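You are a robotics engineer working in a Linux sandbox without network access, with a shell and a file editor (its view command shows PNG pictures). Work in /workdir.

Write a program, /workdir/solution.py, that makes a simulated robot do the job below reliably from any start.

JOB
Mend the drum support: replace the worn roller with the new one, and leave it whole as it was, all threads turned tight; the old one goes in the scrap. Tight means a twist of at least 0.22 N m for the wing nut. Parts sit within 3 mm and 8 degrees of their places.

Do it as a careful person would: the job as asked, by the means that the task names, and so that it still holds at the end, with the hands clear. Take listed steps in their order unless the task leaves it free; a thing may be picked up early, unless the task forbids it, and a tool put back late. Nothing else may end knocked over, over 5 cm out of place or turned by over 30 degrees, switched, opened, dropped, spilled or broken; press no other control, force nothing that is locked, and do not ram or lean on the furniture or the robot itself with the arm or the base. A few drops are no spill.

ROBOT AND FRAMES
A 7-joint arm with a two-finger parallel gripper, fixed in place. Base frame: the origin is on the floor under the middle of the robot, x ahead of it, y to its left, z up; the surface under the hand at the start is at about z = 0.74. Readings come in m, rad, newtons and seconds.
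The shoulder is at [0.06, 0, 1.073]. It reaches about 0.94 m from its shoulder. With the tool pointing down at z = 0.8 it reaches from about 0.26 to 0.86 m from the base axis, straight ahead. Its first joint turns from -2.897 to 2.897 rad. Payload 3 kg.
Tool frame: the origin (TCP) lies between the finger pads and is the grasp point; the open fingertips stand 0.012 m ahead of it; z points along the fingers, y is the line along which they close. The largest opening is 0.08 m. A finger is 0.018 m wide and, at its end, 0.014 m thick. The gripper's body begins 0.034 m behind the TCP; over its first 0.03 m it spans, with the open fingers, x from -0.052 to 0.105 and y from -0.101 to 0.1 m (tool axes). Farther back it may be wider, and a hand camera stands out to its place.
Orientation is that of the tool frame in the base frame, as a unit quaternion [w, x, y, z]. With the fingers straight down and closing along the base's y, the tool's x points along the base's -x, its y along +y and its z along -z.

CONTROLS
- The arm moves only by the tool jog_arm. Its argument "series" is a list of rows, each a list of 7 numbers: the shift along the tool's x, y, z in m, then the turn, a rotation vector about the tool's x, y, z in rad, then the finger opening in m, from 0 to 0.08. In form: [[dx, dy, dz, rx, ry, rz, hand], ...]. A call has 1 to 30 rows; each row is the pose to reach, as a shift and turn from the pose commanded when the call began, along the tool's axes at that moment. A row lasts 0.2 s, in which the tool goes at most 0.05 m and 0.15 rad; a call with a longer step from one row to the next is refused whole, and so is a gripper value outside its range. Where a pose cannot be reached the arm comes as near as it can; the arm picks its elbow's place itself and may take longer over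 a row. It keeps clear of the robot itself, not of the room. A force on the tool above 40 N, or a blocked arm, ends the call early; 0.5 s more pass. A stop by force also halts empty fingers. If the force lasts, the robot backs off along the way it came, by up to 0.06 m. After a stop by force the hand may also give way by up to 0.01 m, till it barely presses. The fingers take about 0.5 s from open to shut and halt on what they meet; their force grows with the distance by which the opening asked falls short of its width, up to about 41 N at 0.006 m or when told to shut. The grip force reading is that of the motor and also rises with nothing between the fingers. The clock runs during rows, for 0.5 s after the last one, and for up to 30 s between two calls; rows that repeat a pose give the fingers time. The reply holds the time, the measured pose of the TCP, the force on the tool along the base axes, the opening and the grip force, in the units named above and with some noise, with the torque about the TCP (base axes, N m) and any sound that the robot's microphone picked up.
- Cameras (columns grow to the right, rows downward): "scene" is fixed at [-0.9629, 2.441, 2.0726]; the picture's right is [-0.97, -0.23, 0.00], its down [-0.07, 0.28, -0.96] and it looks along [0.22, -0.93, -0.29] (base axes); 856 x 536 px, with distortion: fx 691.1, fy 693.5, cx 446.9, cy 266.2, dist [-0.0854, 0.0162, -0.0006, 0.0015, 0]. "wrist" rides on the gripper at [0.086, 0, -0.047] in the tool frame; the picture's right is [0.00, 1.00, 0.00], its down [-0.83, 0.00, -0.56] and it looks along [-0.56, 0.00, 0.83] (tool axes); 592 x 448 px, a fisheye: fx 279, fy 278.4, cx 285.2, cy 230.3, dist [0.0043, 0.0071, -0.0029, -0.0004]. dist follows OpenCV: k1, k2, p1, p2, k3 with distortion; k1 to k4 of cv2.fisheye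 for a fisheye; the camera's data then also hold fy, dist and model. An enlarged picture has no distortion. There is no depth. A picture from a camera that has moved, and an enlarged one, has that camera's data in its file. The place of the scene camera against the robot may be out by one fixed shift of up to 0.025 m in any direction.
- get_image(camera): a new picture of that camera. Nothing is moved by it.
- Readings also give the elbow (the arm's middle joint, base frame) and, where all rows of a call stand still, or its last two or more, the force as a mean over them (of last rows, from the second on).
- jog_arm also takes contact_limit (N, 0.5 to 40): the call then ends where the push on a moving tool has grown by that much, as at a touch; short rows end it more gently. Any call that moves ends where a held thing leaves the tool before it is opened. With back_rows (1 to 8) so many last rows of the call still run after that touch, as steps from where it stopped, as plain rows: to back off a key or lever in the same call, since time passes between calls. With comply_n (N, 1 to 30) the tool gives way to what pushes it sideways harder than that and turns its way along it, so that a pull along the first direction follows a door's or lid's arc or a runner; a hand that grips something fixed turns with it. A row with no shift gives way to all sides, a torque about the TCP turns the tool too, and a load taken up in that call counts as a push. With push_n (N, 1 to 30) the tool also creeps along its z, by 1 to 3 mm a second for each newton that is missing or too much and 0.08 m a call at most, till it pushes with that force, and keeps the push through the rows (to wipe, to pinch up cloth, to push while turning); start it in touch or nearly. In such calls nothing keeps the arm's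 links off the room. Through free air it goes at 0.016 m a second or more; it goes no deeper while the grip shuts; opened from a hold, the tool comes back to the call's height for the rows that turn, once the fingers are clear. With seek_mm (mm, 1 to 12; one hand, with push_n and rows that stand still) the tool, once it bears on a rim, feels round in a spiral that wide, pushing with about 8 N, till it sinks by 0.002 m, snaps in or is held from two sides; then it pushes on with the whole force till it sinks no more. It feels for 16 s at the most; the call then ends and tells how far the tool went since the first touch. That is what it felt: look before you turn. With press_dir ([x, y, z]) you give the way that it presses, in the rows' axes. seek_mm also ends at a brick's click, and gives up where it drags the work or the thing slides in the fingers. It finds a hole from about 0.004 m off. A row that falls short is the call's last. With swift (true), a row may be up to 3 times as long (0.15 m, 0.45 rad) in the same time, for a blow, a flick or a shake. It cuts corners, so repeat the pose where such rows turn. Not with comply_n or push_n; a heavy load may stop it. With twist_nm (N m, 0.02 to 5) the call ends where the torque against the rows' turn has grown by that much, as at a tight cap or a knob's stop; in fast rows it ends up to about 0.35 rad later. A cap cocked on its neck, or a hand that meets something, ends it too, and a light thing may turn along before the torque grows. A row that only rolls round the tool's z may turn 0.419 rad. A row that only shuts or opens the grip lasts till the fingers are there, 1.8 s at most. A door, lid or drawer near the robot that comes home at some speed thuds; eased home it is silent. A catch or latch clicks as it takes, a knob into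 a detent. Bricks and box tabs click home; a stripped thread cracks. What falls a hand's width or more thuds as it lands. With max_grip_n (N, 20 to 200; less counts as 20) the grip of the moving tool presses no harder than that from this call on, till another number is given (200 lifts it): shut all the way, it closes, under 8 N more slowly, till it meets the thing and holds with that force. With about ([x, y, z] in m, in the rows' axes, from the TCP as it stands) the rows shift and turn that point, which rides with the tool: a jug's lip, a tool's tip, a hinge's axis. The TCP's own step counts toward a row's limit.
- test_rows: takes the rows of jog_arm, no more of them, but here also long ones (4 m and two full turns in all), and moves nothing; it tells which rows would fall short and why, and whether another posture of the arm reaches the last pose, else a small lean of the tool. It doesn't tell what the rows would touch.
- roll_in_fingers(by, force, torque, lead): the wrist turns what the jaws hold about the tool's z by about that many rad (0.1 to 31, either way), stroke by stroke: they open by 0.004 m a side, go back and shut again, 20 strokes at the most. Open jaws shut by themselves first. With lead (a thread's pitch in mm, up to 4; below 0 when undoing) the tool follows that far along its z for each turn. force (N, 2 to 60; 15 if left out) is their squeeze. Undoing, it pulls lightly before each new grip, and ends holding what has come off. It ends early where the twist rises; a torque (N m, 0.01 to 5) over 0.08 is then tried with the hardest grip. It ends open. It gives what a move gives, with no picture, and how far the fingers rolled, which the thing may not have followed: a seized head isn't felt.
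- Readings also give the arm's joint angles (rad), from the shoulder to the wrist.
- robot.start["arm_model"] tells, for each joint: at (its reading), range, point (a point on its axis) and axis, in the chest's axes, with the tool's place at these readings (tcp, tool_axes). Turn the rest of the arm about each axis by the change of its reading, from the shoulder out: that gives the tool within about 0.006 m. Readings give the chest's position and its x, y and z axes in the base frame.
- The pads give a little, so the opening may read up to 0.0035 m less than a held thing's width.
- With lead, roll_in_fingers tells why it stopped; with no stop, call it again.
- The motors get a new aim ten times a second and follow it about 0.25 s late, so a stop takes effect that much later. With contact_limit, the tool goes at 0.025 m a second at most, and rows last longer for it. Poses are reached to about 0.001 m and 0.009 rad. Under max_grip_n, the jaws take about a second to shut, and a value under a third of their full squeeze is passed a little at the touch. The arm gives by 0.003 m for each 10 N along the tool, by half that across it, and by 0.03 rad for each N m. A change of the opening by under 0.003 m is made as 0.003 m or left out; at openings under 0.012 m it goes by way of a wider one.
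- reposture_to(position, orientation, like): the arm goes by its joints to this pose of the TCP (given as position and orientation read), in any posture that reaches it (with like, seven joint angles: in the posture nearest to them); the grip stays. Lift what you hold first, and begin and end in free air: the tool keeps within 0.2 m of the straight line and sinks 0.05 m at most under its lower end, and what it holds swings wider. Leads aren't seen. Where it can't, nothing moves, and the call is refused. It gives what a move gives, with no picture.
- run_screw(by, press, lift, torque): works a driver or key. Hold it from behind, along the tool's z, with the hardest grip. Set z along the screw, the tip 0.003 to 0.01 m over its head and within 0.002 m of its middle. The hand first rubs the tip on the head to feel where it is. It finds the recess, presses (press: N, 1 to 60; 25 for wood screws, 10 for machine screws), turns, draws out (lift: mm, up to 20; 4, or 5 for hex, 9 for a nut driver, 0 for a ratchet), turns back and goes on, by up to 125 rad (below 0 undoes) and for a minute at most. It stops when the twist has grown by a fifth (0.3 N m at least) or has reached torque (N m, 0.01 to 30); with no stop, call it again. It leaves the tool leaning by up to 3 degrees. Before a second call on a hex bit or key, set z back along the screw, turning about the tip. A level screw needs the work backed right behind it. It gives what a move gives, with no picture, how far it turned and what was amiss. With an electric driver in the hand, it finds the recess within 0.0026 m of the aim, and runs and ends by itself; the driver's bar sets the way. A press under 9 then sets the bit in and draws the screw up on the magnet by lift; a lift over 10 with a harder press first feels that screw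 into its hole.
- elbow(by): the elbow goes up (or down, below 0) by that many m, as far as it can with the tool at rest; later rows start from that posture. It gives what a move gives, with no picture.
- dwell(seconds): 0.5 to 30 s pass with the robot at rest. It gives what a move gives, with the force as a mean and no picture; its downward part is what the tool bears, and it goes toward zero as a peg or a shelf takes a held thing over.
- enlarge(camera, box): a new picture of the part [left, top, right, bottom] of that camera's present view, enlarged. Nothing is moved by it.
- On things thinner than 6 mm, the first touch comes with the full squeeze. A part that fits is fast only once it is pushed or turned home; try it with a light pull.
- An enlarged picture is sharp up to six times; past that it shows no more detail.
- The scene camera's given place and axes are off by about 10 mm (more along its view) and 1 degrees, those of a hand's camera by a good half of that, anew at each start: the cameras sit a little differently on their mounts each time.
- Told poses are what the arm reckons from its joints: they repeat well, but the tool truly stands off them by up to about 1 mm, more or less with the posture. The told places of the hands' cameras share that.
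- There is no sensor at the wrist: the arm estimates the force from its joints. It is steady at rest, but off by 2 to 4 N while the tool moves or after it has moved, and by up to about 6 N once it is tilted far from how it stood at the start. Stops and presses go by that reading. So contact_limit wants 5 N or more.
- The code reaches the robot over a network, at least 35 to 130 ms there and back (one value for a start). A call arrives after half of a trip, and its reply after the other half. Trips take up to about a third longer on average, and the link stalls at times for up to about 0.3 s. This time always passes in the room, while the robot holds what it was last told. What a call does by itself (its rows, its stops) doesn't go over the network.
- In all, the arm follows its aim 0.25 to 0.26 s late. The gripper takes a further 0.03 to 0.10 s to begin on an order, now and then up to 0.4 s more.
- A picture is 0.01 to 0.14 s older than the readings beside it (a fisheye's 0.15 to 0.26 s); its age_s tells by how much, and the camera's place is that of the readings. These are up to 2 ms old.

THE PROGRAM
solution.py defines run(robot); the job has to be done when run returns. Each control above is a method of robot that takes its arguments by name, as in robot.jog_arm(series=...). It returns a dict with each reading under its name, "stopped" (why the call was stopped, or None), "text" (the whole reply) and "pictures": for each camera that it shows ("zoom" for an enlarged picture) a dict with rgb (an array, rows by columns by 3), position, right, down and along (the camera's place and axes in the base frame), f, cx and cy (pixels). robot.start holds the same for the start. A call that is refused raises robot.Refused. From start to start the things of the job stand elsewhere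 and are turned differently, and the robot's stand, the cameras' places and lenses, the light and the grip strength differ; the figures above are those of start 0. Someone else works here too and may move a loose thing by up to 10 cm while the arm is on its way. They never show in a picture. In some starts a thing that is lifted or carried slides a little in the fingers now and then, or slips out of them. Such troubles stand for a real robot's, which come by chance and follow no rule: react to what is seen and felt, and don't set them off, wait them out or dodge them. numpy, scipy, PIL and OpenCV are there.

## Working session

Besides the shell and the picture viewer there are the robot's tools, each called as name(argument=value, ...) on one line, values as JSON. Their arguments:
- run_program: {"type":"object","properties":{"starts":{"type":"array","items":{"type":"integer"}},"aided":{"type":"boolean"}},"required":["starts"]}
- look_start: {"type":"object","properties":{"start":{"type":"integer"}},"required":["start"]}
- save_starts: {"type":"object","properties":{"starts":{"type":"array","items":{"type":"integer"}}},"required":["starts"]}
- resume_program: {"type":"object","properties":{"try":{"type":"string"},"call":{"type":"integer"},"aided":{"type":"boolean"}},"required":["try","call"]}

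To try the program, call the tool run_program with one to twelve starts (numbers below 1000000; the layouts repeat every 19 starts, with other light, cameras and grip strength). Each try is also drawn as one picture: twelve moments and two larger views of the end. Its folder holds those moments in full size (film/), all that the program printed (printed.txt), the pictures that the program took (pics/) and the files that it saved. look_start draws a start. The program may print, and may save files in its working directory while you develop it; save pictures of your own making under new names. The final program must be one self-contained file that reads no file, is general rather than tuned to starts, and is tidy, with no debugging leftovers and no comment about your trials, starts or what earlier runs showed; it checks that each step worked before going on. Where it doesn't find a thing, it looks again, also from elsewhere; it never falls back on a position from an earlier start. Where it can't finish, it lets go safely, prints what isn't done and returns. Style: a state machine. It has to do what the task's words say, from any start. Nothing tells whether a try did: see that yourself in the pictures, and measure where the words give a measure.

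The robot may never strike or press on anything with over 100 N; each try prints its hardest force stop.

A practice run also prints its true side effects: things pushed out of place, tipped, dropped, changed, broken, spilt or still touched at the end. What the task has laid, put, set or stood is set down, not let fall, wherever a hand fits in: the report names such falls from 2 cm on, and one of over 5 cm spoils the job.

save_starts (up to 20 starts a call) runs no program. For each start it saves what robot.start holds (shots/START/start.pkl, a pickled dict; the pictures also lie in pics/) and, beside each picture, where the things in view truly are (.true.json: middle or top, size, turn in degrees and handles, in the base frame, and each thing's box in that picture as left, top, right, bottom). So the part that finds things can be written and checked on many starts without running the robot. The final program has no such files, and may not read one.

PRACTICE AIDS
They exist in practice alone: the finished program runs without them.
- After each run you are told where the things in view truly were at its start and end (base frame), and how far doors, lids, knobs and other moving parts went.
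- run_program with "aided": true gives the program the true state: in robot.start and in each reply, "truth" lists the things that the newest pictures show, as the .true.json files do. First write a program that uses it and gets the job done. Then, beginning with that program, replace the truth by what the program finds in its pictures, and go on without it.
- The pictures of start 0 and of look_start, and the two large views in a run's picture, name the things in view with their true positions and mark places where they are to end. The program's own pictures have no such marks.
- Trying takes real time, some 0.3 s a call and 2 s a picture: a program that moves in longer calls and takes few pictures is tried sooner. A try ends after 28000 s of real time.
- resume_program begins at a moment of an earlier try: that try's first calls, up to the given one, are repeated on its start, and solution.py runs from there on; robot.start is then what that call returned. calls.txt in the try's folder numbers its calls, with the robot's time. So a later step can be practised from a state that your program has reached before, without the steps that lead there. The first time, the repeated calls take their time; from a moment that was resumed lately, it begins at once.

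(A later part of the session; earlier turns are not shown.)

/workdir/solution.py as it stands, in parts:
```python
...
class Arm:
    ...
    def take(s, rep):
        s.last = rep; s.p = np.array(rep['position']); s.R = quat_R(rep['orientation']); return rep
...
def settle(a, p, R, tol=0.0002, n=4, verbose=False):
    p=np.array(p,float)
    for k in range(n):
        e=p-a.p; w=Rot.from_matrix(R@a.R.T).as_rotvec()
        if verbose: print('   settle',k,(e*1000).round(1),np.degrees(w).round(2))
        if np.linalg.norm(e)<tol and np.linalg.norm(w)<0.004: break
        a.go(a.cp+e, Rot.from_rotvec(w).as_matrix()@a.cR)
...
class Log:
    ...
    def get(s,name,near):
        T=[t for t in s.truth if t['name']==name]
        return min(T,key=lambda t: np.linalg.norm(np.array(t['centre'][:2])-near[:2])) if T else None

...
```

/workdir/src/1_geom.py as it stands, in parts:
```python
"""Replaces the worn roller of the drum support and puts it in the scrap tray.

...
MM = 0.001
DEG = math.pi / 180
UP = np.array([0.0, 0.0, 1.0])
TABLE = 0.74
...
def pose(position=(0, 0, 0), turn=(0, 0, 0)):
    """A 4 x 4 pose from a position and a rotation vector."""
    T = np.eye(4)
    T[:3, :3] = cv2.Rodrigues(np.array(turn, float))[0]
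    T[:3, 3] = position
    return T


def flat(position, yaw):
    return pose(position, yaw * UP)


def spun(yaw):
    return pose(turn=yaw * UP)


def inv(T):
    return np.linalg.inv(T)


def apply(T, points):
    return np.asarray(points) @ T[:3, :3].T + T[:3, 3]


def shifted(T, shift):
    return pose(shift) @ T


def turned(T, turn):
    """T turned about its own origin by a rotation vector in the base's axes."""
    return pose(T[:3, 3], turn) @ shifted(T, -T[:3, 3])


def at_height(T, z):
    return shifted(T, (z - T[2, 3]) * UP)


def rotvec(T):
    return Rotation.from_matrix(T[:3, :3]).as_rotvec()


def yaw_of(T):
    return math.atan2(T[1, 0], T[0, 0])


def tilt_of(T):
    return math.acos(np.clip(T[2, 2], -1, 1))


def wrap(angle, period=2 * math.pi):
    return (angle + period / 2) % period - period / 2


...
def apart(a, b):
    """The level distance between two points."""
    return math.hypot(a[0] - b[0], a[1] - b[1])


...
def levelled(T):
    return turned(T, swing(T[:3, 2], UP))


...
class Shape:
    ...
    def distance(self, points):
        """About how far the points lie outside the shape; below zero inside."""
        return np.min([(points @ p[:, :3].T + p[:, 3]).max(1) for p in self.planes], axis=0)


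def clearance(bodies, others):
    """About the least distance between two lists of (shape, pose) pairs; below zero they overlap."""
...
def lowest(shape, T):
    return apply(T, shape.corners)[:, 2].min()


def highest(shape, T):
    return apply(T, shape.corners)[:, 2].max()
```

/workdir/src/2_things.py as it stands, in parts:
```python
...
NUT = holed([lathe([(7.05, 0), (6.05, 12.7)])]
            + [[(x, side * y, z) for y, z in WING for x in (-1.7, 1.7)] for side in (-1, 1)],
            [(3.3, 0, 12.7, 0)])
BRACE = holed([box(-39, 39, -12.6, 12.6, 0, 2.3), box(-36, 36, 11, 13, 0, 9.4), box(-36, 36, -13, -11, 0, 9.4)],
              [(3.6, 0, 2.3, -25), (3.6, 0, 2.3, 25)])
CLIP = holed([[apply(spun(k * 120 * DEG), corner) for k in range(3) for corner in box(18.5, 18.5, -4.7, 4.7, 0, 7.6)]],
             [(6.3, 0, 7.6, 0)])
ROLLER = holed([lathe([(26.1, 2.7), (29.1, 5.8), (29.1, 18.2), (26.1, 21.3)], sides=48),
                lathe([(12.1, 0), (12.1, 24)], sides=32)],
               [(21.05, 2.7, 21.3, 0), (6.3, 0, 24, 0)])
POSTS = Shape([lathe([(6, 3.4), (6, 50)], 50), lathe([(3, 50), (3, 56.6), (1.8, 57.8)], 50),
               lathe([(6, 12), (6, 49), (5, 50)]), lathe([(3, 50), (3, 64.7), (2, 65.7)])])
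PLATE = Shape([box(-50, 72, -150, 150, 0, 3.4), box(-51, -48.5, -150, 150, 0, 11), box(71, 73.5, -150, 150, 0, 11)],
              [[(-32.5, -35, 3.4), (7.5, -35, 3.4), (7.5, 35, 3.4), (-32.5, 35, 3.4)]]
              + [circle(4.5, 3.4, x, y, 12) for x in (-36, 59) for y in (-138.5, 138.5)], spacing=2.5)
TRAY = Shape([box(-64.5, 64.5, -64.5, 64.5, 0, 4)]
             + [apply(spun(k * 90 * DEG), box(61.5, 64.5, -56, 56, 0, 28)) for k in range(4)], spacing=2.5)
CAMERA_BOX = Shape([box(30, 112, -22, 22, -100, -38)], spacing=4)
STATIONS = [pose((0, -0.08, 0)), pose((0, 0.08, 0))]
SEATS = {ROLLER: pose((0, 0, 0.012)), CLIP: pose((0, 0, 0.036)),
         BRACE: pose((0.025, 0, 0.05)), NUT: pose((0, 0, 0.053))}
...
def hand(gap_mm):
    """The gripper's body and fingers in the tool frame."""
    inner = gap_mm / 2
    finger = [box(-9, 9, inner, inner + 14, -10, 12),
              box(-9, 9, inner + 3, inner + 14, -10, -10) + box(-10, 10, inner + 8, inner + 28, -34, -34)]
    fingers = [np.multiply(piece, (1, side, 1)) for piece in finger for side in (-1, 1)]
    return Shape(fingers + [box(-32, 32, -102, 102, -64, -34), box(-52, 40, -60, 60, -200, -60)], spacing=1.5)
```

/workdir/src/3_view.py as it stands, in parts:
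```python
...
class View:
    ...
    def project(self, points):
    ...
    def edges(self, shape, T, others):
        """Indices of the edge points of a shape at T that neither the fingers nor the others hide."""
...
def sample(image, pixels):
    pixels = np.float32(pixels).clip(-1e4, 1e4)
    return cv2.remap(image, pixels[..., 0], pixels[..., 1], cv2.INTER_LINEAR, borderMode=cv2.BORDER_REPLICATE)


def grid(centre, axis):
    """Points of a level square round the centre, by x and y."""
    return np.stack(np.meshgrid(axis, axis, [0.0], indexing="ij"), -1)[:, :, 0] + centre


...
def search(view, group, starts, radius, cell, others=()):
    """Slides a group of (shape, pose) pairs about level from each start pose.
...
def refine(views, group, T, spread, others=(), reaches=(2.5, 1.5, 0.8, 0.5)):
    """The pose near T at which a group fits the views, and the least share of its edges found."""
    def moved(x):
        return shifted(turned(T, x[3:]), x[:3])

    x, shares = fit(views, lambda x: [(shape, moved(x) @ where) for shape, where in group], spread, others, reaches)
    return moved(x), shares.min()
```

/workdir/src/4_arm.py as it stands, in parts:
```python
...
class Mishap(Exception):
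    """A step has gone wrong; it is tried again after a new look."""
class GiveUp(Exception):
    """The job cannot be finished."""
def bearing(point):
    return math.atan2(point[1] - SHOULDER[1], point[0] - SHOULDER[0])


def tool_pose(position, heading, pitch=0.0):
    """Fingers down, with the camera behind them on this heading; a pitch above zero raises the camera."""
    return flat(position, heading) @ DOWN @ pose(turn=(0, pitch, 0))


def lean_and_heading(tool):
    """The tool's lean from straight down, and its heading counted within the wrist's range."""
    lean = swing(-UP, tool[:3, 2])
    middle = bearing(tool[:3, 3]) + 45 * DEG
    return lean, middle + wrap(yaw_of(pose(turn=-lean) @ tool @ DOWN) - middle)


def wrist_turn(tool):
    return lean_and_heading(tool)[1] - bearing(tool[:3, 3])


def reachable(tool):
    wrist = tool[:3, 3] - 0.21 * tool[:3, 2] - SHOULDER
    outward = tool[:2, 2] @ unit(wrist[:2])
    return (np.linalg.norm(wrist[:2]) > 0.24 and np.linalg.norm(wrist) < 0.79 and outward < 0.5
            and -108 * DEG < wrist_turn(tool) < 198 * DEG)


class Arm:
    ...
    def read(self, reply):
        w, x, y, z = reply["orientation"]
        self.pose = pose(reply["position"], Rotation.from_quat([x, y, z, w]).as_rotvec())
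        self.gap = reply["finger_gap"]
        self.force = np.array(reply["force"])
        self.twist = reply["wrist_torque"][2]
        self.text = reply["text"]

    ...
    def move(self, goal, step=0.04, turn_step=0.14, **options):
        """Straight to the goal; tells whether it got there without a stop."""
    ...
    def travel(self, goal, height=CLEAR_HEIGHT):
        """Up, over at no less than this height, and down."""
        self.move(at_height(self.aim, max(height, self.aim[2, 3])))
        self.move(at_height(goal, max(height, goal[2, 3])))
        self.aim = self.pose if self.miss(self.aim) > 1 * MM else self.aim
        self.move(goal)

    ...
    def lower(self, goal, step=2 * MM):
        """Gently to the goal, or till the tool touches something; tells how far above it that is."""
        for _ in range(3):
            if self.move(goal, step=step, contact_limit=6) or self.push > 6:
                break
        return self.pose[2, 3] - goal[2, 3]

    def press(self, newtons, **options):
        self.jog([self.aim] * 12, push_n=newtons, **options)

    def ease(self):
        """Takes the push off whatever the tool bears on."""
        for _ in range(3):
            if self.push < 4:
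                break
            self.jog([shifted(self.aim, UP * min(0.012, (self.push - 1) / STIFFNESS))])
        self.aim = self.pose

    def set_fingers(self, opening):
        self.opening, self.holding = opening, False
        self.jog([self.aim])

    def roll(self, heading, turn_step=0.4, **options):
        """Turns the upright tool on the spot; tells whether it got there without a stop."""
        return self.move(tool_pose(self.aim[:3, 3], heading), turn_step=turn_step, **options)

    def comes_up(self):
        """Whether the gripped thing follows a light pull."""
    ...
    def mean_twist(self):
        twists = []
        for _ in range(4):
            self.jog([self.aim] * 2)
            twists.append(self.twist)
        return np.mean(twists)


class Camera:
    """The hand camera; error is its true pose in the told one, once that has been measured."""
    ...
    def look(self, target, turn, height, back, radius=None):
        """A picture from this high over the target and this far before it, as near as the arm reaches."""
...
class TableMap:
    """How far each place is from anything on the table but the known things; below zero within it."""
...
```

```bash
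cd /workdir; sed -i '/^from scipy.optimize import least_squares$/d' src/1_geom.py
cat >> src/2_things.py <<'E'


@dataclass(frozen=True)
class Hold:
    """Where the fingertips meet on a part (mm), the direction they close in (degrees) and its width."""
    middle: tuple
    angle: float
    width: float
    spare: bool = False


@dataclass(eq=False)
class Thing:
    """A loose thing. rests are the ways it can lie: a turn from upright, and the yaw after which it looks the same."""
    name: str
    shape: Shape
    rests: list
    holds: list = ()
    pose: np.ndarray = None
    seat: np.ndarray = None
    lost: bool = True
    fast: bool = True

    @property
    def alone(self):
        return [(self.shape, np.eye(4))]

    @property
    def middle(self):
        return apply(self.pose, self.shape.middle)

    def yaws(self, period):
        """Steps through a period, fine enough for a search."""
        return np.arange(0, period, min(0.18, 0.0045 / self.shape.radius))

    def resting(self, place, levels):
        """Every way it could lie at this place, on each of these levels."""
        poses = []
        for level, (turn, period) in itertools.product(levels, self.rests):
            T = pose(turn=np.multiply(turn, DEG))
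            T = shifted(T, -apply(T, self.shape.middle) * (1, 1, 0) - lowest(self.shape, T) * UP)
            poses += [flat((*place[:2], level), yaw) @ T for yaw in self.yaws(period * DEG)]
        return poses

    def like(self, T, other):
        """Of the poses that look the same as T, the one turned least from the other."""
        period = self.rests[0][1] * DEG
        turn = yaw_of(inv(T) @ other)
        return T @ spun(turn - wrap(turn, period))


def roller(name):
    return Thing(name, ROLLER, [((0, 0, 0), 1), ((90, 0, 0), 180)],
                 [Hold((0, 0, 13), angle, 0.058) for angle in range(0, 180, 15)])


def clip():
    return Thing("clip", CLIP, [((0, 0, 0), 120), ((0, -90, 0), 180)],
                 [Hold(apply(spun(angle * DEG), (2.6, 0, 3)), angle, 0.032) for angle in (0, 120, 240)])


def brace():
    return Thing("brace", BRACE, [((0, 0, 0), 180), ((180, 0, 0), 180), ((90, 0, 0), 360)],
                 [Hold((x, 0, 3), 90, 0.026, spare=x != 0) for x in (0, -15, 15, -28, 28)])


def wing_nut():
    return Thing("wing nut", NUT, [((0, 0, 0), 180), ((0, 100, 0), 360)],
                 [Hold((0, 0, 6), 0, 0.013), Hold((0, 0, 19), 90, 0.0356, spare=True)])


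def scrap_tray():
    return Thing("scrap tray", TRAY, [((0, 0, 0), 90)])
E
cat > src/5_scene.py <<'E'


# ---------------------------------------------------------------- what is where

SUPPORT = [(PLATE, np.eye(4))] + [(shape, at @ SEATS[shape]) for at in STATIONS for shape in (ROLLER, BRACE)]
STACK = [(POSTS, np.eye(4)), (ROLLER, SEATS[ROLLER]), (BRACE, SEATS[BRACE])]
STACK_LEVELS = [0.004, 0.012, 0.022, 0.03, 0.036, 0.044, 0.051, 0.058, 0.065]
MEASURING_LOOKS = [(0, 0.17, 0.07), (90, 0.15, 0.03), (90, 0.11, 0.13), (0, 0.11, 0.13), (-90, 0.15, 0.03),
                   (-90, 0.11, 0.11)]
GOOD_SHARE = 0.55
WORN_WARMTH = 0.1


def distinct(peaks, count):
    """The first poses of a search that differ from each other."""
    poses = []
    for _, T in peaks:
        if all(np.linalg.norm(T[:3, 3] - other[:3, 3]) > 0.008 or (T[:3, :3] * other[:3, :3]).sum() < 2.8
               for other in poses):
            poses.append(T)
            if len(poses) == count:
                break
    return poses


def warmth(view, T, others):
    """How much redder than green a roller at T looks: the worn one is brown."""
    pixels = view.project(apply(T, ROLLER.points[view.edges(ROLLER, T, others)]))
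    if not len(pixels):
        return 0.0
    red, green, _ = sample(view.rgb, pixels[None])[0].T + 10.0
    return float(np.median((red - green) / (red + green)))


class Scene:
    """Finds the support and the loose things, and keeps what is known of them."""

    def __init__(self, camera):
        self.camera = camera
        self.worn, self.new = roller("worn roller"), roller("new roller")
        self.clip, self.brace, self.nut, self.tray = clip(), brace(), wing_nut(), scrap_tray()
        self.things = [self.worn, self.new, self.clip, self.brace, self.nut, self.tray]
        self.plate = self.station = self.table = None
        self.worn_side = 0
        self.fixed = []

    def others(self, thing=None):
        """All known shapes but this thing's, with their poses."""
        return self.fixed + [(other.shape, other.pose) for other in self.things if not (other is thing or other.lost)]

    def overlook(self, plate, radius=None):
        return self.camera.look(plate[:3, 3], 0, 0.38, 0.13, radius)

    def find_support(self, heading):
        """Looks for the support on this heading, and for the side on which its roller is worn."""
        way = spun(heading)[:3, 0]
        self.camera.arm.travel(tool_pose(0.55 * way + 1.08 * UP, heading, -0.3))
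        turns = [spun(yaw * DEG) for yaw in range(0, 360, 3)]
        starts = [shifted(T, 0.6 * way + TABLE * UP) for T in turns]
        for guess in distinct(search(self.camera.take(), SUPPORT, starts, 0.42, 0.005), 2):
            view = self.overlook(guess, 0.36)
            peaks = search(view, SUPPORT, [shifted(T, guess[:3, 3]) for T in turns], 0.2, 0.003)
            if peaks and peaks[0][0] > 0.24:
                self.plate = at_height(levelled(refine([view], SUPPORT, peaks[0][1], LOOSE, (), (6, 4, 2, 1))[0]), TABLE)
                braces = [(BRACE, self.plate @ at @ SEATS[BRACE]) for at in STATIONS]
                warm = [warmth(view, self.plate @ at @ SEATS[ROLLER], braces) for at in STATIONS]
                self.worn_side = int(np.argmax(warm))
                self.station = self.plate @ STATIONS[self.worn_side]
                if abs(warm[0] - warm[1]) > WORN_WARMTH / 2:
                    return True
        return False

    def measure_station(self):
        """Measures the worn roller's station and the camera's mounting together, from several sides."""
        middle = np.array([0.015, 0, 0.05])
        starts = [self.station @ spun(yaw * DEG) for yaw in range(-6, 7, 2)]
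        views, seen = [], []
        for turn, height, back in MEASURING_LOOKS:
            view = self.camera.look(apply(self.station, middle), turn * DEG, height, back, 0.065)
            fits = [refine([view], STACK, T, LOOSE, (), (4, 2.5, 1.5, 0.8))
                    for T in distinct(search(view, STACK, starts, 0.022, MM), 3)]
            T, share = max(fits, key=lambda f: f[1], default=(None, 0))
            if share > 0.45:
                views.append(view)
                seen.append(T)
        if len(views) < 4:
            return False
        rows = np.vstack([np.hstack([np.eye(3)[:, :2], -view.told[:3, :3]]) for view in views])
        rough = np.linalg.lstsq(rows, np.concatenate([apply(T, middle) - (TABLE + middle[2]) * UP for T in seen]),
                                rcond=None)[0]
        yaw = np.angle(sum(np.exp(1j * yaw_of(T)) for T in seen))

        def station(x):
            return flat(np.array([*rough[:2], TABLE]) + x[6:9], yaw + x[9]) @ pose(-middle * (1, 1, 0))

        def layout(x):
            for view in views:
                view.error = pose(rough[2:] + x[:3], x[3:6])
            return [(shape, station(x) @ T) for shape, T in STACK]

        x, shares = fit(views, layout, [5 * MM] * 3 + [0.7 * DEG] * 3 + [5 * MM, 5 * MM, 0.3 * MM, 2 * DEG],
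                        (), (3, 2.5, 1.5, 0.8, 0.5))
        if np.median(shares) < 0.45:
            return False
        self.camera.error, self.station = pose(rough[2:] + x[:3], x[3:6]), station(x)
        self.plate = self.station @ inv(STATIONS[self.worn_side])
        sound = self.plate @ STATIONS[1 - self.worn_side]
        self.fixed = [(PLATE, self.plate), (POSTS, self.station), (POSTS, sound)]
        self.fixed += [(shape, sound @ T) for shape, T in SEATS.items()]
        for part in (self.worn, self.clip, self.brace, self.nut):
            part.pose, part.lost = self.station @ SEATS[part.shape], False
        return True

    def map_table(self):
        view = self.overlook(self.plate)
        self.table = TableMap(view, self.plate, self.others())
        return view

    def matches(self, thing, view, starts, radius, cell, tries, spread=LOOSE):
        """Poses at which the thing fits the view, the best first."""
        others = self.others(thing)
        twins = [T[:3, 3] for shape, T in self.fixed if shape is thing.shape]
        found = []
        for T in distinct(search(view, thing.alone, starts, radius, cell, others if radius < 0.02 else ()), tries):
            T, share = refine([view], thing.alone, T, spread, others, (max(2.5, 2 * cell / MM), 2, 1.2, 0.6))
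            right_colour = thing.shape is not ROLLER or (warmth(view, T, others) > WORN_WARMTH) == (thing is self.worn)
            if share > GOOD_SHARE and right_colour and all(apart(T[:3, 3], twin) > 0.02 for twin in twins):
                found.append((share, T))
        return distinct(sorted(found, key=lambda f: -f[0]), 3)

    def confirm(self, thing, guess):
        """The pose of the thing from two close looks, if it lies near the guess."""
        middle, radius = apply(guess, thing.shape.middle), thing.shape.radius + 0.025
        height = max(0.15, 2.2 * thing.shape.radius)
        first = self.camera.look(middle, 0, height, 0.05, radius)
        turns = thing.yaws(thing.rests[0][1] * DEG) if tilt_of(guess) < 10 * DEG else (-0.15, 0, 0.15)
        found = self.matches(thing, first, [turned(guess, yaw * UP) for yaw in turns], 0.015, MM, 5)
        for turn in (90 * DEG, -90 * DEG) if found else ():
            second = self.camera.look(apply(found[0], thing.shape.middle), turn, 0.85 * height, 0.08, radius)
            T, share = refine([first, second], thing.alone, found[0], LOOSE, self.others(thing), (4, 2.5, 1.5, 0.8, 0.5))
            if share > GOOD_SHARE:
                return T
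        return None

    def sightings(self, thing):
        """Poses at which the thing may lie, from ever wider looks round where it was."""
        def sweep(place, turn):
            view = self.camera.look(place, turn, 0.24, 0.05, 0.15)
            return self.matches(thing, view, thing.resting(place, [TABLE + 2 * MM]), 0.12, 1.2 * MM, 60)

        shaft = self.station[:3, 3]
        last = shaft if thing.pose is None else np.array([*thing.middle[:2], TABLE])
        if not thing.lost:
            yield thing.pose
        if thing.pose is not None:
            if apart(last, shaft) < 0.1:
                view = self.camera.look(shaft + 0.04 * UP, 0, 0.16, 0.03, 0.085)
                yield from self.matches(thing, view, thing.resting(shaft, np.add(STACK_LEVELS, TABLE)), 0.05, MM, 60)
            yield from sweep(last, 0)
        view = self.map_table()
        yield from self.matches(thing, view, thing.resting(self.plate[:3, 3], [TABLE]), 0.45, 3 * MM, 40)
        places = grid(last, np.arange(-2, 3) * 0.18).reshape(-1, 3)
        for place in sorted(places, key=lambda place: apart(place, last)):
            if self.table.room(place) > -0.02 and 0.25 < apart(place, SHOULDER) < 0.9:
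                yield from sweep(place, 70 * DEG)

    def locate(self, thing):
        for guess in self.sightings(thing):
            T = self.confirm(thing, guess)
            if T is not None:
                self.note(thing, T)
                return
        raise GiveUp(f"the {thing.name} cannot be found")

    def note(self, thing, T):
        """Takes a measured pose over; a thing seen on its seat or flat on the table is put exactly there."""
        if thing.pose is not None:
            T = thing.like(T, thing.pose)
        thing.pose, thing.lost = T, False
        if self.seated(thing):
            seat = self.station @ SEATS[thing.shape]
            thing.pose = seat if thing is self.brace else flat(seat[:3, 3], yaw_of(T))
        elif self.on_table(thing):
            thing.pose = at_height(levelled(T), TABLE)

    def seated(self, part):
        return (part.shape in SEATS and tilt_of(part.pose) < 6 * DEG
                and np.linalg.norm(part.pose[:3, 3] - (self.station @ SEATS[part.shape])[:3, 3]) < 2.8 * MM)

    def on_table(self, thing):
        return (tilt_of(thing.pose) < 6 * DEG and abs(thing.pose[2, 3] - TABLE) < 3 * MM
                and clearance([(thing.shape, shifted(thing.pose, -2 * MM * UP))], self.others(thing)) > 0)

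    def in_tray(self, part):
        middle = apply(inv(self.tray.pose), part.middle)
        return abs(middle[:2]).max() < 0.05 and lowest(part.shape, part.pose) < TABLE + 0.008

    def on_stud(self, part):
        return apart(part.pose[:3, 3], self.station[:3, 3]) < 4 * MM and tilt_of(part.pose) < 30 * DEG

    def free_places(self, part):
        """Places on the bare table with room to stand a part, the handiest first."""
        places = grid(self.station[:3, 3], np.arange(-0.4, 0.4, 0.02)).reshape(-1, 3)
        out = np.linalg.norm(places[:, :2] - SHOULDER[:2], axis=1)
        free = (self.table.room(places) > 0.07) & (out > 0.36) & (out < 0.72)
        for shape, T in self.others(part):
            free &= shape.distance(apply(inv(T), places + 2 * MM * UP)) > 0.07
        effort = np.linalg.norm(places - self.station[:3, 3], axis=1) + 0.5 * out
        return places[free][np.argsort(effort[free])]
E
cat > src/6_job.py <<'E'


# ---------------------------------------------------------------- choosing how to hold and place

TIP_CLEARANCE = 2.8 * MM
PITCH_RANGE = (-22 * DEG, 55 * DEG)


@dataclass
class Grip:
    """The tool's pose in the frame of the part it holds, and the part's width there."""
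    tool: np.ndarray
    width: float
    regular: bool = True

    @property
    def opening(self):
        return min(WIDEST, self.width + 0.02)

    @property
    def level_pitch(self):
        """The tool's pitch at which the part is upright."""
        up = self.tool[2, :3]
        return math.atan2(up[0], -up[2])

    def carrying(self, shape, place, heading, pitch):
        """The tool pose that has the part's middle over the place and its lowest point on it."""
        tool = tool_pose((0, 0, 0), heading, pitch)
        part = tool @ inv(self.tool)
        return shifted(tool, place - apply(part, shape.middle) * (1, 1, 0) - lowest(shape, part) * UP)


def hand_at(tool, opening):
    return [(hand(round(opening / MM)), tool), (CAMERA_BOX, tool)]


def awkwardness(scene, part, tool, opening):
    """A cost for having the hand here; infinite if it is out of reach or would hit something known."""
    if not reachable(tool):
        return math.inf
    bodies = hand_at(tool, opening)
    room = clearance(bodies, scene.others(part))
    points = np.vstack([apply(T, shape.points[::3]) for shape, T in bodies])
    if room < MM or points[:, 2].min() < TABLE - MM:
        return math.inf
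    under_clutter = max(0.0, (TABLE - 3 * scene.table.room(points) - points[:, 2]).max())
    return 0.3 * abs(wrist_turn(tool)) + 1.5 * max(0.0, 1 - room / 0.01) + 15 * under_clutter


def easiest(scene, part, options):
    """Of the (cost, tool pose, opening, result) options, the result that is cheapest with its awkwardness."""
    best, least = None, math.inf
    for cost, tool, opening, result in sorted(options, key=lambda option: option[0] + 0.3 * abs(wrist_turn(option[1]))):
        if cost + 0.3 * abs(wrist_turn(tool)) >= least:
            break
        cost += awkwardness(scene, part, tool, opening)
        if cost < least:
            best, least = result, cost
    return best


def grip_options(part, floor):
    """The ways to take a part as it lies, with the fingertips kept above the floor."""
    lying = tilt_of(part.pose) > 45 * DEG
    for hold, side, pitch in itertools.product(part.holds, (0, 180), (0, -10, 10, -20, 20, 35, 50)):
        closing = (part.pose @ spun((hold.angle + side) * DEG))[:3, 0]
        if abs(closing[2]) > 0.6:
            continue
        middle = apply(part.pose, np.multiply(hold.middle, MM))
        tool = tool_pose(middle, math.atan2(closing[1], closing[0]) - 90 * DEG, pitch * DEG) @ pose(-FINGERTIPS * UP)
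        rise = floor + (0 if lying else TIP_CLEARANCE) - lowest(hand(0), tool)
        if rise > 4.5 * MM:
            continue
        tool = shifted(tool, max(rise, -6 * MM if lying else 0) * UP)
        grip = Grip(inv(part.pose) @ tool, hold.width, not hold.spare and pitch == 0 and tilt_of(part.pose) < 4 * DEG)
        left_tilted = tilt_of(tool_pose((0, 0, 0), 0, np.clip(grip.level_pitch, *PITCH_RANGE)) @ inv(grip.tool))
        cost = (not grip.regular) + 0.3 * hold.spare + abs(pitch * DEG) + 5 * left_tilted + abs(closing[2])
        if part.seat is not None and part.shape is not ROLLER and not reachable(part.seat @ grip.tool):
            cost += 0.8
        yield cost, tool, grip.opening, grip


# ---------------------------------------------------------------- the state machine

THREAD_PITCH = 1 * MM
THREAD_LENGTH = 6 * MM
TIGHTENING_TURN = 20 * DEG
TIGHT_TWIST = 0.5
STROKE = (-80 * DEG, 100 * DEG)
PAST_WINGS = 0.05
TRIES = 8


class State(Enum):
    SURVEY = auto()
    MEASURE = auto()
    NEXT_STEP = auto()
    CHECK = auto()
    PICK = auto()
    UNSCREW = auto()
    LIFT = auto()
    PARK = auto()
    SCRAP = auto()
    SEAT = auto()
    SNAP = auto()
    TIGHTEN = auto()
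    RELEASE = auto()
    FINISH = auto()
    END = auto()


class Job:
    """Each state is the method of its name, which returns the next state."""

    def __init__(self, robot):
        self.robot = robot
        self.arm = Arm(robot)
        self.camera = Camera(self.arm)
        self.scene = scene = Scene(self.camera)
        self.steps = [(scene.nut, State.PARK), (scene.brace, State.PARK), (scene.clip, State.PARK),
                      (scene.worn, State.SCRAP), (scene.new, State.SEAT), (scene.clip, State.SEAT),
                      (scene.brace, State.SEAT), (scene.nut, State.SEAT)]
        self.headings = [22 * DEG, -25 * DEG, 70 * DEG, 10 * DEG]
        self.grip = None
        self.tries = self.mishaps = 0

    @property
    def part(self):
        return self.steps[0][0]

    @property
    def goal(self):
        return self.steps[0][1]

    def run(self):
        state = State.SURVEY
        try:
            while state is not State.END:
                try:
                    state = getattr(self, state.name.lower())()
                except Mishap as mishap:
                    state = self.recover(mishap)
        except (GiveUp, Mishap, self.robot.Refused) as reason:
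            self.give_up(reason)

    def survey(self):
        while self.headings:
            if self.scene.find_support(self.headings.pop(0)):
                return State.MEASURE
        raise GiveUp("the drum support with its worn roller cannot be found")

    def measure(self):
        if not self.scene.measure_station():
            return State.SURVEY
        self.scene.locate(self.scene.tray)
        self.scene.locate(self.scene.new)
        return State.NEXT_STEP

    def next_step(self):
        if not self.steps:
            return State.FINISH
        self.tries = self.mishaps = 0
        if self.goal is State.PARK:
            self.scene.map_table()
        return State.CHECK

    def check(self):
        """Looks where the step's part is: the step is done, or the part has to be picked up."""
        scene, part = self.scene, self.part
        scene.locate(part)
        if part.seat is None and scene.seated(part):
            part.seat = part.pose
        if {State.PARK: scene.on_table(part),
                State.SCRAP: scene.in_tray(part),
                State.SEAT: scene.seated(part) and part.fast}[self.goal]:
            self.steps.pop(0)
            return State.NEXT_STEP
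        self.tries += 1
        if self.tries > TRIES:
            raise GiveUp(f"the {part.name} will not go where it should")
        return State.PICK

    def pick(self):
        arm, scene, part = self.arm, self.scene, self.part
        threaded = part is scene.nut and scene.on_stud(part)
        floor = highest(BRACE, scene.brace.pose) if threaded else 0
        self.grip = grip = easiest(scene, part, grip_options(part, max(floor, lowest(part.shape, part.pose))))
        if grip is None:
            raise GiveUp(f"the hand cannot get at the {part.name}")
        arm.opening = grip.opening
        arm.travel(shifted(part.pose @ grip.tool, 0.035 * UP))
        if not scene.seated(part):
            view = self.camera.take(part.middle, part.shape.radius + 0.02)
            found = scene.matches(part, view, [part.pose], 0.006, MM, 2, STANDING)
            if not found:
                raise Mishap("it is not where it was")
            part.pose = part.like(found[0], part.pose)
        tool = part.pose @ grip.tool
        arm.settle(shifted(tool, 0.022 * UP))
        if arm.lower(tool) > 2.5 * MM:
            raise Mishap("the fingers have landed on something")
        arm.ease()
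        arm.set_fingers(0)
        if abs(arm.gap + 1.5 * MM - grip.width) > 4.5 * MM:
            raise Mishap("the fingers have not closed on it properly")
        return State.UNSCREW if threaded else State.LIFT

    def stroke_ends(self):
        return np.add(STROKE, bearing(self.scene.station[:3, 3]))

    def regrip_nut(self, heading, height):
        arm = self.arm
        arm.set_fingers(PAST_WINGS)
        arm.roll(heading)
        arm.settle(tool_pose((*self.scene.station[:2, 3], height), heading))
        arm.set_fingers(0)
        if arm.gap < 0.007:
            raise Mishap("it is not on the stud")

    def unscrew(self):
        """Turns the nut by half turns till it follows a light pull."""
        arm, nut = self.arm, self.part
        first, last = self.stroke_ends()
        height, seat = arm.aim[2, 3], (self.scene.station @ SEATS[NUT])[2, 3]
        risen = nut.pose[2, 3] - seat
        while risen < THREAD_LENGTH - 1.5 * MM or not arm.comes_up():
            if risen > THREAD_LENGTH + 4 * MM:
                raise Mishap("it does not come off")
            risen += (last - lean_and_heading(arm.aim)[1]) / (2 * math.pi) * THREAD_PITCH
            arm.roll(last)
            self.regrip_nut(first, height)
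        self.grip.tool = shifted(self.grip.tool, (nut.pose[2, 3] - seat - THREAD_LENGTH) * UP)
        return State.LIFT

    def lift(self):
        arm, part = self.arm, self.part
        arm.holding = part.lost = True
        part.fast = part.shape not in (CLIP, NUT)
        arm.move(shifted(arm.aim, 0.02 * UP), step=3 * MM)
        return self.goal if self.grip.regular else State.PARK

    def carry(self, tool):
        """Takes the held part to this tool pose, just clear of what lies along the way."""
        arm, shape = self.arm, self.part.shape
        way = np.linspace(arm.pose[:3, 3], tool[:3, 3], 20)
        tops = [highest(other, T) for other, T in self.scene.others() if other is not PLATE
                and min(apart(point, apply(T, other.middle)) for point in way) < other.radius + 0.07]
        hang = max(T[2, 3] - lowest(shape, T @ inv(self.grip.tool)) for T in (arm.pose, tool))
        height = max([TABLE + 0.035] + tops) + 0.008 + max(hang, 0.015)
        arm.move(at_height(arm.aim, max(height, arm.aim[2, 3])), step=0.015)
        arm.travel(tool, height)

    def see_grip(self):
        """Measures how the part sits in the fingers now."""
        arm, part = self.arm, self.part
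        view = self.camera.take(apply(arm.pose @ inv(self.grip.tool), part.shape.middle), part.shape.radius + 0.012)
        held = arm.pose @ inv(self.grip.tool)
        spread = [2 * MM] * 3 + [3 * DEG] * 3
        fits = [refine([view], part.alone, shifted(held, -sunk * UP), spread) for sunk in (0, 4 * MM, 8 * MM)]
        T, share = max(fits, key=lambda f: f[1])
        if share > 0.45:
            self.grip.tool = inv(T) @ arm.pose

    def set_down(self, tool):
        """Lowers the held part till it rests; tells whether that was where the tool pose has it."""
        arm = self.arm
        arm.settle(shifted(tool, 0.012 * UP))
        if arm.lower(shifted(tool, -6 * MM * UP)) < 0.014:
            return True
        arm.move(shifted(arm.aim, 0.03 * UP))
        return False

    def park(self):
        """Stands the part on a free place, as upright as the hand can lean."""
        scene, part, grip = self.scene, self.part, self.grip
        places = scene.free_places(part)
        while len(places):
            pitch = np.clip(grip.level_pitch, *PITCH_RANGE)
            options = [(0.05 * rank, grip.carrying(part.shape, place, heading, pitch), grip.opening, (place, heading))
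                       for rank, place in enumerate(places[:80:2])
                       for heading in bearing(place) + np.arange(-90, 91, 45) * DEG]
            choice = easiest(scene, part, options)
            if choice is None:
                break
            self.carry(shifted(grip.carrying(part.shape, *choice, pitch), 0.025 * UP))
            self.see_grip()
            if abs(grip.level_pitch - pitch) > 4 * DEG:
                pitch = np.clip(grip.level_pitch, *PITCH_RANGE)
            if self.set_down(grip.carrying(part.shape, *choice, pitch)):
                return State.RELEASE
            places = places[np.linalg.norm(places - choice[0], axis=1) > 0.09]
        raise GiveUp(f"there is no room to put the {part.name} down")

    def tool_in_tray(self):
        grip, tray = self.grip, self.scene.tray.pose
        options = []
        for x, y, turn, pitch in itertools.product((0, -0.02, 0.02), (0, -0.02, 0.02), range(0, 360, 45),
                                                   (0, -4, -8, -12, -18)):
            tool = grip.carrying(ROLLER, apply(tray, (x, y, 0.004)), yaw_of(tray) + turn * DEG, pitch * DEG)
            options.append((10 * math.hypot(x, y) - 0.06 * pitch, tool, grip.width + 0.008, tool))
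        tool = easiest(self.scene, self.part, options)
        if tool is None:
            raise GiveUp("the hand cannot get into the scrap tray")
        return tool

    def scrap(self):
        scene, tray = self.scene, self.scene.tray
        self.carry(at_height(self.tool_in_tray(), CLEAR_HEIGHT))
        view = self.camera.take()
        view.fingers.append((ROLLER, self.arm.pose @ inv(self.grip.tool)))
        found = scene.matches(tray, view, tray.resting(tray.middle, [TABLE]), 0.12, 2 * MM, 5, STANDING)
        if found:
            scene.note(tray, found[0])
        else:
            scene.locate(tray)
        tool = self.tool_in_tray()
        self.carry(shifted(tool, 0.04 * UP))
        return State.RELEASE if self.set_down(tool) else State.PARK

    def seat_pose(self):
        """Where the part is to go onto the shaft: as it was, or else turned so that it looks the same."""
        scene, part, grip = self.scene, self.part, self.grip
        place = scene.station @ SEATS[part.shape] if part.seat is None else part.seat
        if part is scene.nut:
            place = place @ flat(THREAD_LENGTH * UP, TIGHTENING_TURN)
        options = []
        for turn in range(0, 360, max(15, part.rests[0][1])):
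            T = place @ spun(turn * DEG)
            tool = T @ grip.tool
            cost = 5 * (wrist_turn(tool) < 10 * DEG) if part is scene.nut else 2 * (turn > 0 and part is not scene.new)
            options.append((cost, tool, grip.opening, T))
        return easiest(scene, part, options)

    def seat(self):
        """Slides the part down the shaft, feeling for the way where it catches."""
        arm, part, grip = self.arm, self.part, self.grip
        place = self.seat_pose()
        if place is None:
            return State.PARK
        over_stud = (highest(POSTS, self.scene.station) + 0.008 - place[2, 3]) * UP
        self.carry(shifted(place @ grip.tool, over_stud))
        if part.shape is ROLLER:
            place = flat(place[:3, 3], yaw_of(arm.pose @ inv(grip.tool)))
        self.see_grip()
        if abs(grip.level_pitch) > 7 * DEG:
            return State.PARK
        tool = tool_pose((0, 0, 0), lean_and_heading(place @ grip.tool)[1])
        tool = shifted(tool, place[:3, 3] - (tool @ inv(grip.tool))[:3, 3])
        arm.settle(shifted(tool, over_stud))
        arm.lower(shifted(tool, -3 * MM * UP), step=3 * MM)
        for _ in range(4):
            if arm.pose[2, 3] - tool[2, 3] < 3 * MM:
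                return {CLIP: State.SNAP, NUT: State.TIGHTEN}.get(part.shape, State.RELEASE)
            arm.press(10, seek_mm=3)
        raise Mishap("it does not go onto the shaft")

    def snap(self):
        """Presses the clip into its groove."""
        arm = self.arm
        arm.press(29)
        heard = "snap" in arm.text
        arm.ease()
        if not heard and arm.comes_up():
            raise Mishap("it has not snapped in")
        self.part.fast = True
        return State.RELEASE

    def is_tight(self):
        """Turns on in small steps; tells whether the nut resists with the full twist."""
        arm = self.arm
        for _ in range(6):
            if arm.mean_twist() > TIGHT_TWIST:
                return True
            arm.roll(lean_and_heading(arm.aim)[1] - 4 * DEG)
        return False

    def tighten(self):
        """Runs the nut down by half turns till it is tight."""
        arm, nut = self.arm, self.part
        first, last = self.stroke_ends()
        height = highest(BRACE, self.scene.brace.pose) + TIP_CLEARANCE + FINGERTIPS
        for _ in range(20):
            while not arm.roll(first, 0.2, twist_nm=0.45):
                if self.is_tight():
                    nut.fast = True
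                    return State.RELEASE
                if lean_and_heading(arm.aim)[1] < first:
                    break
            if arm.holding and arm.comes_up():
                raise Mishap("it has not caught the thread")
            nut.pose, nut.lost = self.scene.station @ SEATS[NUT], False
            self.regrip_nut(lean_and_heading(arm.aim)[1] + math.pi, height)
        raise Mishap("it does not get tight")

    def release(self):
        arm, part = self.arm, self.part
        arm.ease()
        if arm.holding:
            part.pose, part.lost = arm.pose @ inv(self.grip.tool), False
        arm.set_fingers(min(WIDEST, self.grip.width + 0.01))
        arm.move(shifted(arm.aim, 0.03 * UP), step=0.01)
        return State.CHECK

    def finish(self):
        self.withdraw()
        print("The new roller is fitted and made fast; the worn one is in the scrap tray.")
        return State.END

    def withdraw(self):
        self.arm.move(at_height(self.arm.aim, max(self.arm.aim[2, 3], TABLE + 0.28)))

    def recover(self, mishap):
        """Frees the hand after a mishap: a part that is still held is stood down and taken anew."""
        arm = self.arm
        print(f"{self.part.name}: {mishap}")
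        self.mishaps += 1
        if self.mishaps > TRIES:
            raise GiveUp(f"too much has gone wrong with the {self.part.name}")
        if self.scene.table is None:
            return State.SURVEY
        if arm.holding:
            arm.ease()
            return State.PARK
        if self.part.lost:
            self.part.pose = arm.pose @ inv(self.grip.tool)
        arm.set_fingers(max(arm.opening, self.grip.opening if self.grip else 0))
        return State.CHECK

    def give_up(self, reason):
        """Lets go of what is held on the first thing below, and says what is left to do."""
        arm = self.arm
        try:
            if arm.holding:
                arm.lower(at_height(arm.aim, TABLE), step=3 * MM)
                arm.ease()
            arm.set_fingers(max(arm.opening, min(WIDEST, arm.gap + 0.01)))
            self.withdraw()
        except (Mishap, self.robot.Refused) as trouble:
            print(f"Could not withdraw: {trouble}")
        doing = {State.PARK: "taking off", State.SCRAP: "scrapping", State.SEAT: "fitting"}
        print(f"Stopped, as {reason}. Not done:", "; ".join(f"{doing[goal]} the {part.name}" for part, goal in self.steps))


def run(robot):
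    Job(robot).run()
E
cat > dev/shim.py <<'E'


# ================= development shim (not part of the final program) =================
import pickle, re, os
OPT = dict(DEVOPTS)
_LOG = open('trace.txt', 'w')
def _log(*a): print(*a, file=_LOG, flush=True)
_NAMES={'wing nut':(NUT,.012),'shaft brace':(BRACE,.005),'triangle clip':(CLIP,.004),'roller':(ROLLER,.012),'worn roller':(ROLLER,.012),'scrap tray':(TRAY,.014)}
class _Robot:
    def __init__(s, r): s.r=r; s.start=r.start; s.Refused=r.Refused; s.n=0; s.truth=r.start.get('truth') or []; s.k=0; s.tag=''; s.t=0
    def __getattr__(s, name):
        def f(**kw):
            rep=getattr(s.r,name)(**kw); s.n+=1; s.truth=rep.get('truth') or s.truth; s.t=rep.get('time_s',s.t)
            if rep['pictures']:
                P=list(rep['pictures'].values())[0]; s.k+=1; q=rep['orientation']
                if OPT.get('save',1):
                    pickle.dump(dict(P,tcp=np.array(rep['position']),R=Rotation.from_quat([*q[1:],q[0]]).as_matrix(),gap=rep['finger_gap'],truth=rep.get('truth'),err=s.job.camera.error),open(f'{s.k:03d}_{s.tag}.pkl','wb'))
                _log(f'      pic {s.k} call {s.n}')
            else:
                opts={k:v for k,v in kw.items() if k!='series'}; heard=re.findall(r'heard[^\n]*',rep['text'])
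                if opts or rep['stopped'] or heard or 'out of reach' in rep['text'] or OPT.get('all'):
                    _log(f"      #{s.n} {opts} p{rep['position']} F{rep['force']} T{rep['wrist_torque'][2]} gap{rep['finger_gap']} {(rep['stopped'] or '')[:50]} {heard} {'REACH' if 'out of reach' in rep['text'] else ''}")
            return rep
        return f
def _err(R, thing, T):
    c=apply(T,thing.shape.middle+(np.array([.0005,0,0]) if thing.shape is CLIP else 0))
    L=[t for t in R.truth if t['name'] in _NAMES and _NAMES[t['name']][0] is thing.shape]
    s=f"{thing.name} {c.round(4)} yaw{yaw_of(T)/DEG:.0f} tilt{tilt_of(T)/DEG:.1f}"
    if L:
        t=min(L,key=lambda t:np.linalg.norm(c-t['centre'])); s+=f" err{((c-t['centre'])*1000).round(1)} dyaw{wrap(yaw_of(T)/DEG-t['yaw']-90,thing.rests[0][1]):.1f} ttilt{t['tilt']}"
    return s
def run(robot):
    R=_Robot(robot); job=Job(R); R.job=job; sc=job.scene
    def wrapm(obj,name,after=None,before=None):
        f=getattr(obj,name)
        def g(*a,**k):
            if before: before(*a)
            r=f(*a,**k)
            if after: after(r,*a)
            return r
        setattr(obj,name,g)
    for st in State:
        if st is not State.END:
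            def before(st=st):
                R.tag=st.name.lower()+('_'+job.part.name.split()[0] if job.steps else ''); _log(f'{R.tag} call {R.n} t{R.t} p{job.arm.pose[:3,3].round(4)} gap{job.arm.gap} push{job.arm.push:.1f}')
            wrapm(job,st.name.lower(),before=before)
    wrapm(job,'recover',before=lambda m:_log('MISHAP',m))
    wrapm(sc,'measure_station',lambda r:_log('  station',r,sc.station[:3,3].round(4),round(yaw_of(sc.station)/DEG,2),'cam',(sc.camera.error[:3,3]*1000).round(1),(rotvec(sc.camera.error)/DEG).round(2),[t['centre'] for t in R.truth if t['name']=='worn roller']))
    wrapm(sc,'confirm',lambda r,th,g:_log('  confirm',_err(R,th,r) if r is not None else ('NONE',g[:3,3].round(3))))
    wrapm(sc,'matches',lambda r,th,v,st,rad,*a:_log('    match',rad,[_err(R,th,T) for T in r[:2]]))
    _ref=globals()['refine']
    def ref(*a,**k):
        T,q=_ref(*a,**k); R.q.append(round(float(q),2)); return T,q
    R.q=[]; globals()['refine']=ref
    for o,n in((sc,'confirm'),(sc,'matches'),(job,'see_grip'),(sc,'measure_station'),(sc,'find_support')):
        def aft(r,*a):
            if R.q: _log('      q',sorted(R.q)[::-1][:6] if len(R.q)>18 else R.q); R.q=[]
        wrapm(o,n,aft)
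    def g0(): R.g0=job.grip.tool.copy()
    def g1(r):
        d=inv(job.grip.tool)[:3,3]-inv(R.g0)[:3,3]
        _log('  grip',(d*1000).round(1),(rotvec(inv(job.grip.tool)@R.g0)/DEG).round(1),_err(R,job.part,job.arm.pose@inv(job.grip.tool)))
    wrapm(job,'see_grip',g1,g0)
    wrapm(job.arm,'mean_twist',lambda r:_log('  twist',round(r,2),[t['yaw'] for t in R.truth if t['name']=='wing nut']))
    if 'INJECT' in globals(): INJECT(job,R,wrapm)
    job.run()
    print('calls',R.n,'pics',R.k,'t',R.t)
E
cat > dev/build.sh <<'E'
#!/bin/bash
# build.sh            -> final program
# build.sh dev [opts] [extra.py] -> with the development shim
cd /workdir
cat src/[1-9]_*.py > solution.py
if [ "$1" = dev ]; then sed "s/DEVOPTS/$2/" dev/shim.py >> solution.py; [ -n "$3" ] && cat $3 >> solution.py; fi
python3 -c "import ast;ast.parse(open('solution.py').read())"; wc -l solution.py
E
chmod +x dev/build.sh; dev/build.sh dev ""; python3 -m pyflakes solution.py 2>&1 | head
```

```text
1433 solution.py
python3.13: No module named pyflakes
```

run_program(starts=[2,13], aided=true)

```text
start 2: the program crashed; ended at 2 s after 2 calls; force stops 0; side effects: none; picture: runs/012_start2/film.png
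truly, at the start (base frame, m): roller middle [0.61, 0.13, 0.764], turned -90.0 degrees; shaft brace middle [0.635, 0.13, 0.795], turned -90.0 degrees; roller middle [0.713, -0.167, 0.752], turned -21.0 degrees; shaft brace middle [0.635, -0.03, 0.795], turned -90.0 degrees; triangle clip middle [0.613, 0.13, 0.78], turned -90.0 degrees; wing nut middle [0.61, 0.13, 0.805], turned -90.0 degrees; triangle clip middle [0.613, -0.03, 0.78], turned -90.0 degrees; wing nut middle [0.61, -0.03, 0.805], turned -90.0 degrees; worn roller middle [0.61, -0.03, 0.764], turned -90.0 degrees; scrap top [0.61, 0.33, 0.744], turned -90.0 degrees; leaflet middle [0.842, 0.123, 0.873], turned -91.0 degrees
truly, at the end (base frame, m): roller middle [0.61, 0.13, 0.764], turned -90.0 degrees; shaft brace middle [0.635, 0.13, 0.795], turned -90.0 degrees; roller middle [0.713, -0.167, 0.752], turned -21.0 degrees; shaft brace middle [0.635, -0.03, 0.795], turned -90.0 degrees; triangle clip middle [0.613, 0.13, 0.78], turned -90.0 degrees; wing nut middle [0.61, 0.13, 0.805], turned -90.0 degrees; triangle clip middle [0.613, -0.03, 0.78], turned -90.0 degrees; wing nut middle [0.61, -0.03, 0.805], turned -90.0 degrees; worn roller middle [0.61, -0.03, 0.764], turned -90.0 degrees; scrap top [0.61, 0.33, 0.744], turned -90.0 degrees; scrap tray middle [0.61, 0.33, 0.754], turned -90.0 degrees; leaflet middle [0.842, 0.123, 0.873], turned -91.0 degrees
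Traceback (most recent call last):
  File "solution.py", line 1432, in run
    job.run()
    ~~~~~~~^^
  File "solution.py", line 1061, in run
    state = getattr(self, state.name.lower())()
  File "solution.py", line 1404, in g
    r=f(*a,**k)
  File "solution.py", line 1069, in survey
    if self.scene.find_support(self.headings.pop(0)):
       ~~~~~~~~~~~~~~~~~~~~~~~^^^^^^^^^^^^^^^^^^^^^^
  File "solution.py", line 1404, in g
    r=f(*a,**k)
  File "solution.py", line 772, in find_support
    for guess in distinct(search(self.camera.take(), SUPPORT, starts, 0.42, 0.005), 2):
                                 ~~~~~~~~~~~~~~~~^^
  File "solution.py", line 665, in take
    reply = arm.robot.get_image(camera="wrist")
  File "solution.py", line 1381, in f
    P=list(rep['pictures'].values())[0]; s.k+=1; q=rep['orientation']
                                                   ~~~^^^^^^^^^^^^^^^
KeyError: 'orientation'

start 13: the program crashed; ended at 3 s after 3 calls; force stops 0; side effects: none; picture: runs/012_start13/film.png
truly, at the start (base frame, m): roller middle [0.516, 0.629, 0.764], turned -45.0 degrees; shaft brace middle [0.534, 0.647, 0.795], turned -45.0 degrees; roller middle [0.721, 0.396, 0.752], turned 51.0 degrees; shaft brace middle [0.647, 0.534, 0.795], turned -45.0 degrees; triangle clip middle [0.518, 0.631, 0.78], turned -45.0 degrees; wing nut middle [0.516, 0.629, 0.805], turned -45.0 degrees; triangle clip middle [0.631, 0.518, 0.78], turned -45.0 degrees; wing nut middle [0.629, 0.516, 0.805], turned -45.0 degrees; worn roller middle [0.629, 0.516, 0.764], turned -45.0 degrees; scrap top [0.375, 0.771, 0.744], turned -45.0 degrees
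truly, at the end (base frame, m): roller middle [0.516, 0.629, 0.764], turned -45.0 degrees; shaft brace middle [0.534, 0.647, 0.795], turned -45.0 degrees; roller middle [0.721, 0.396, 0.752], turned 51.0 degrees; shaft brace middle [0.647, 0.534, 0.795], turned -45.0 degrees; triangle clip middle [0.518, 0.631, 0.78], turned -45.0 degrees; wing nut middle [0.516, 0.629, 0.805], turned -45.0 degrees; triangle clip middle [0.631, 0.518, 0.78], turned -45.0 degrees; wing nut middle [0.629, 0.516, 0.805], turned -45.0 degrees; worn roller middle [0.629, 0.516, 0.764], turned -45.0 degrees; scrap top [0.375, 0.771, 0.744], turned -45.0 degrees
Traceback (most recent call last):
  File "solution.py", line 1432, in run
    job.run()
    ~~~~~~~^^
  File "solution.py", line 1061, in run
    state = getattr(self, state.name.lower())()
  File "solution.py", line 1404, in g
    r=f(*a,**k)
  File "solution.py", line 1069, in survey
    if self.scene.find_support(self.headings.pop(0)):
       ~~~~~~~~~~~~~~~~~~~~~~~^^^^^^^^^^^^^^^^^^^^^^
  File "solution.py", line 1404, in g
    r=f(*a,**k)
  File "solution.py", line 772, in find_support
    for guess in distinct(search(self.camera.take(), SUPPORT, starts, 0.42, 0.005), 2):
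                                 ~~~~~~~~~~~~~~~~^^
  File "solution.py", line 665, in take
    reply = arm.robot.get_image(camera="wrist")
  File "solution.py", line 1381, in f
    P=list(rep['pictures'].values())[0]; s.k+=1; q=rep['orientation']
                                                   ~~~^^^^^^^^^^^^^^^
KeyError: 'orientation'
```

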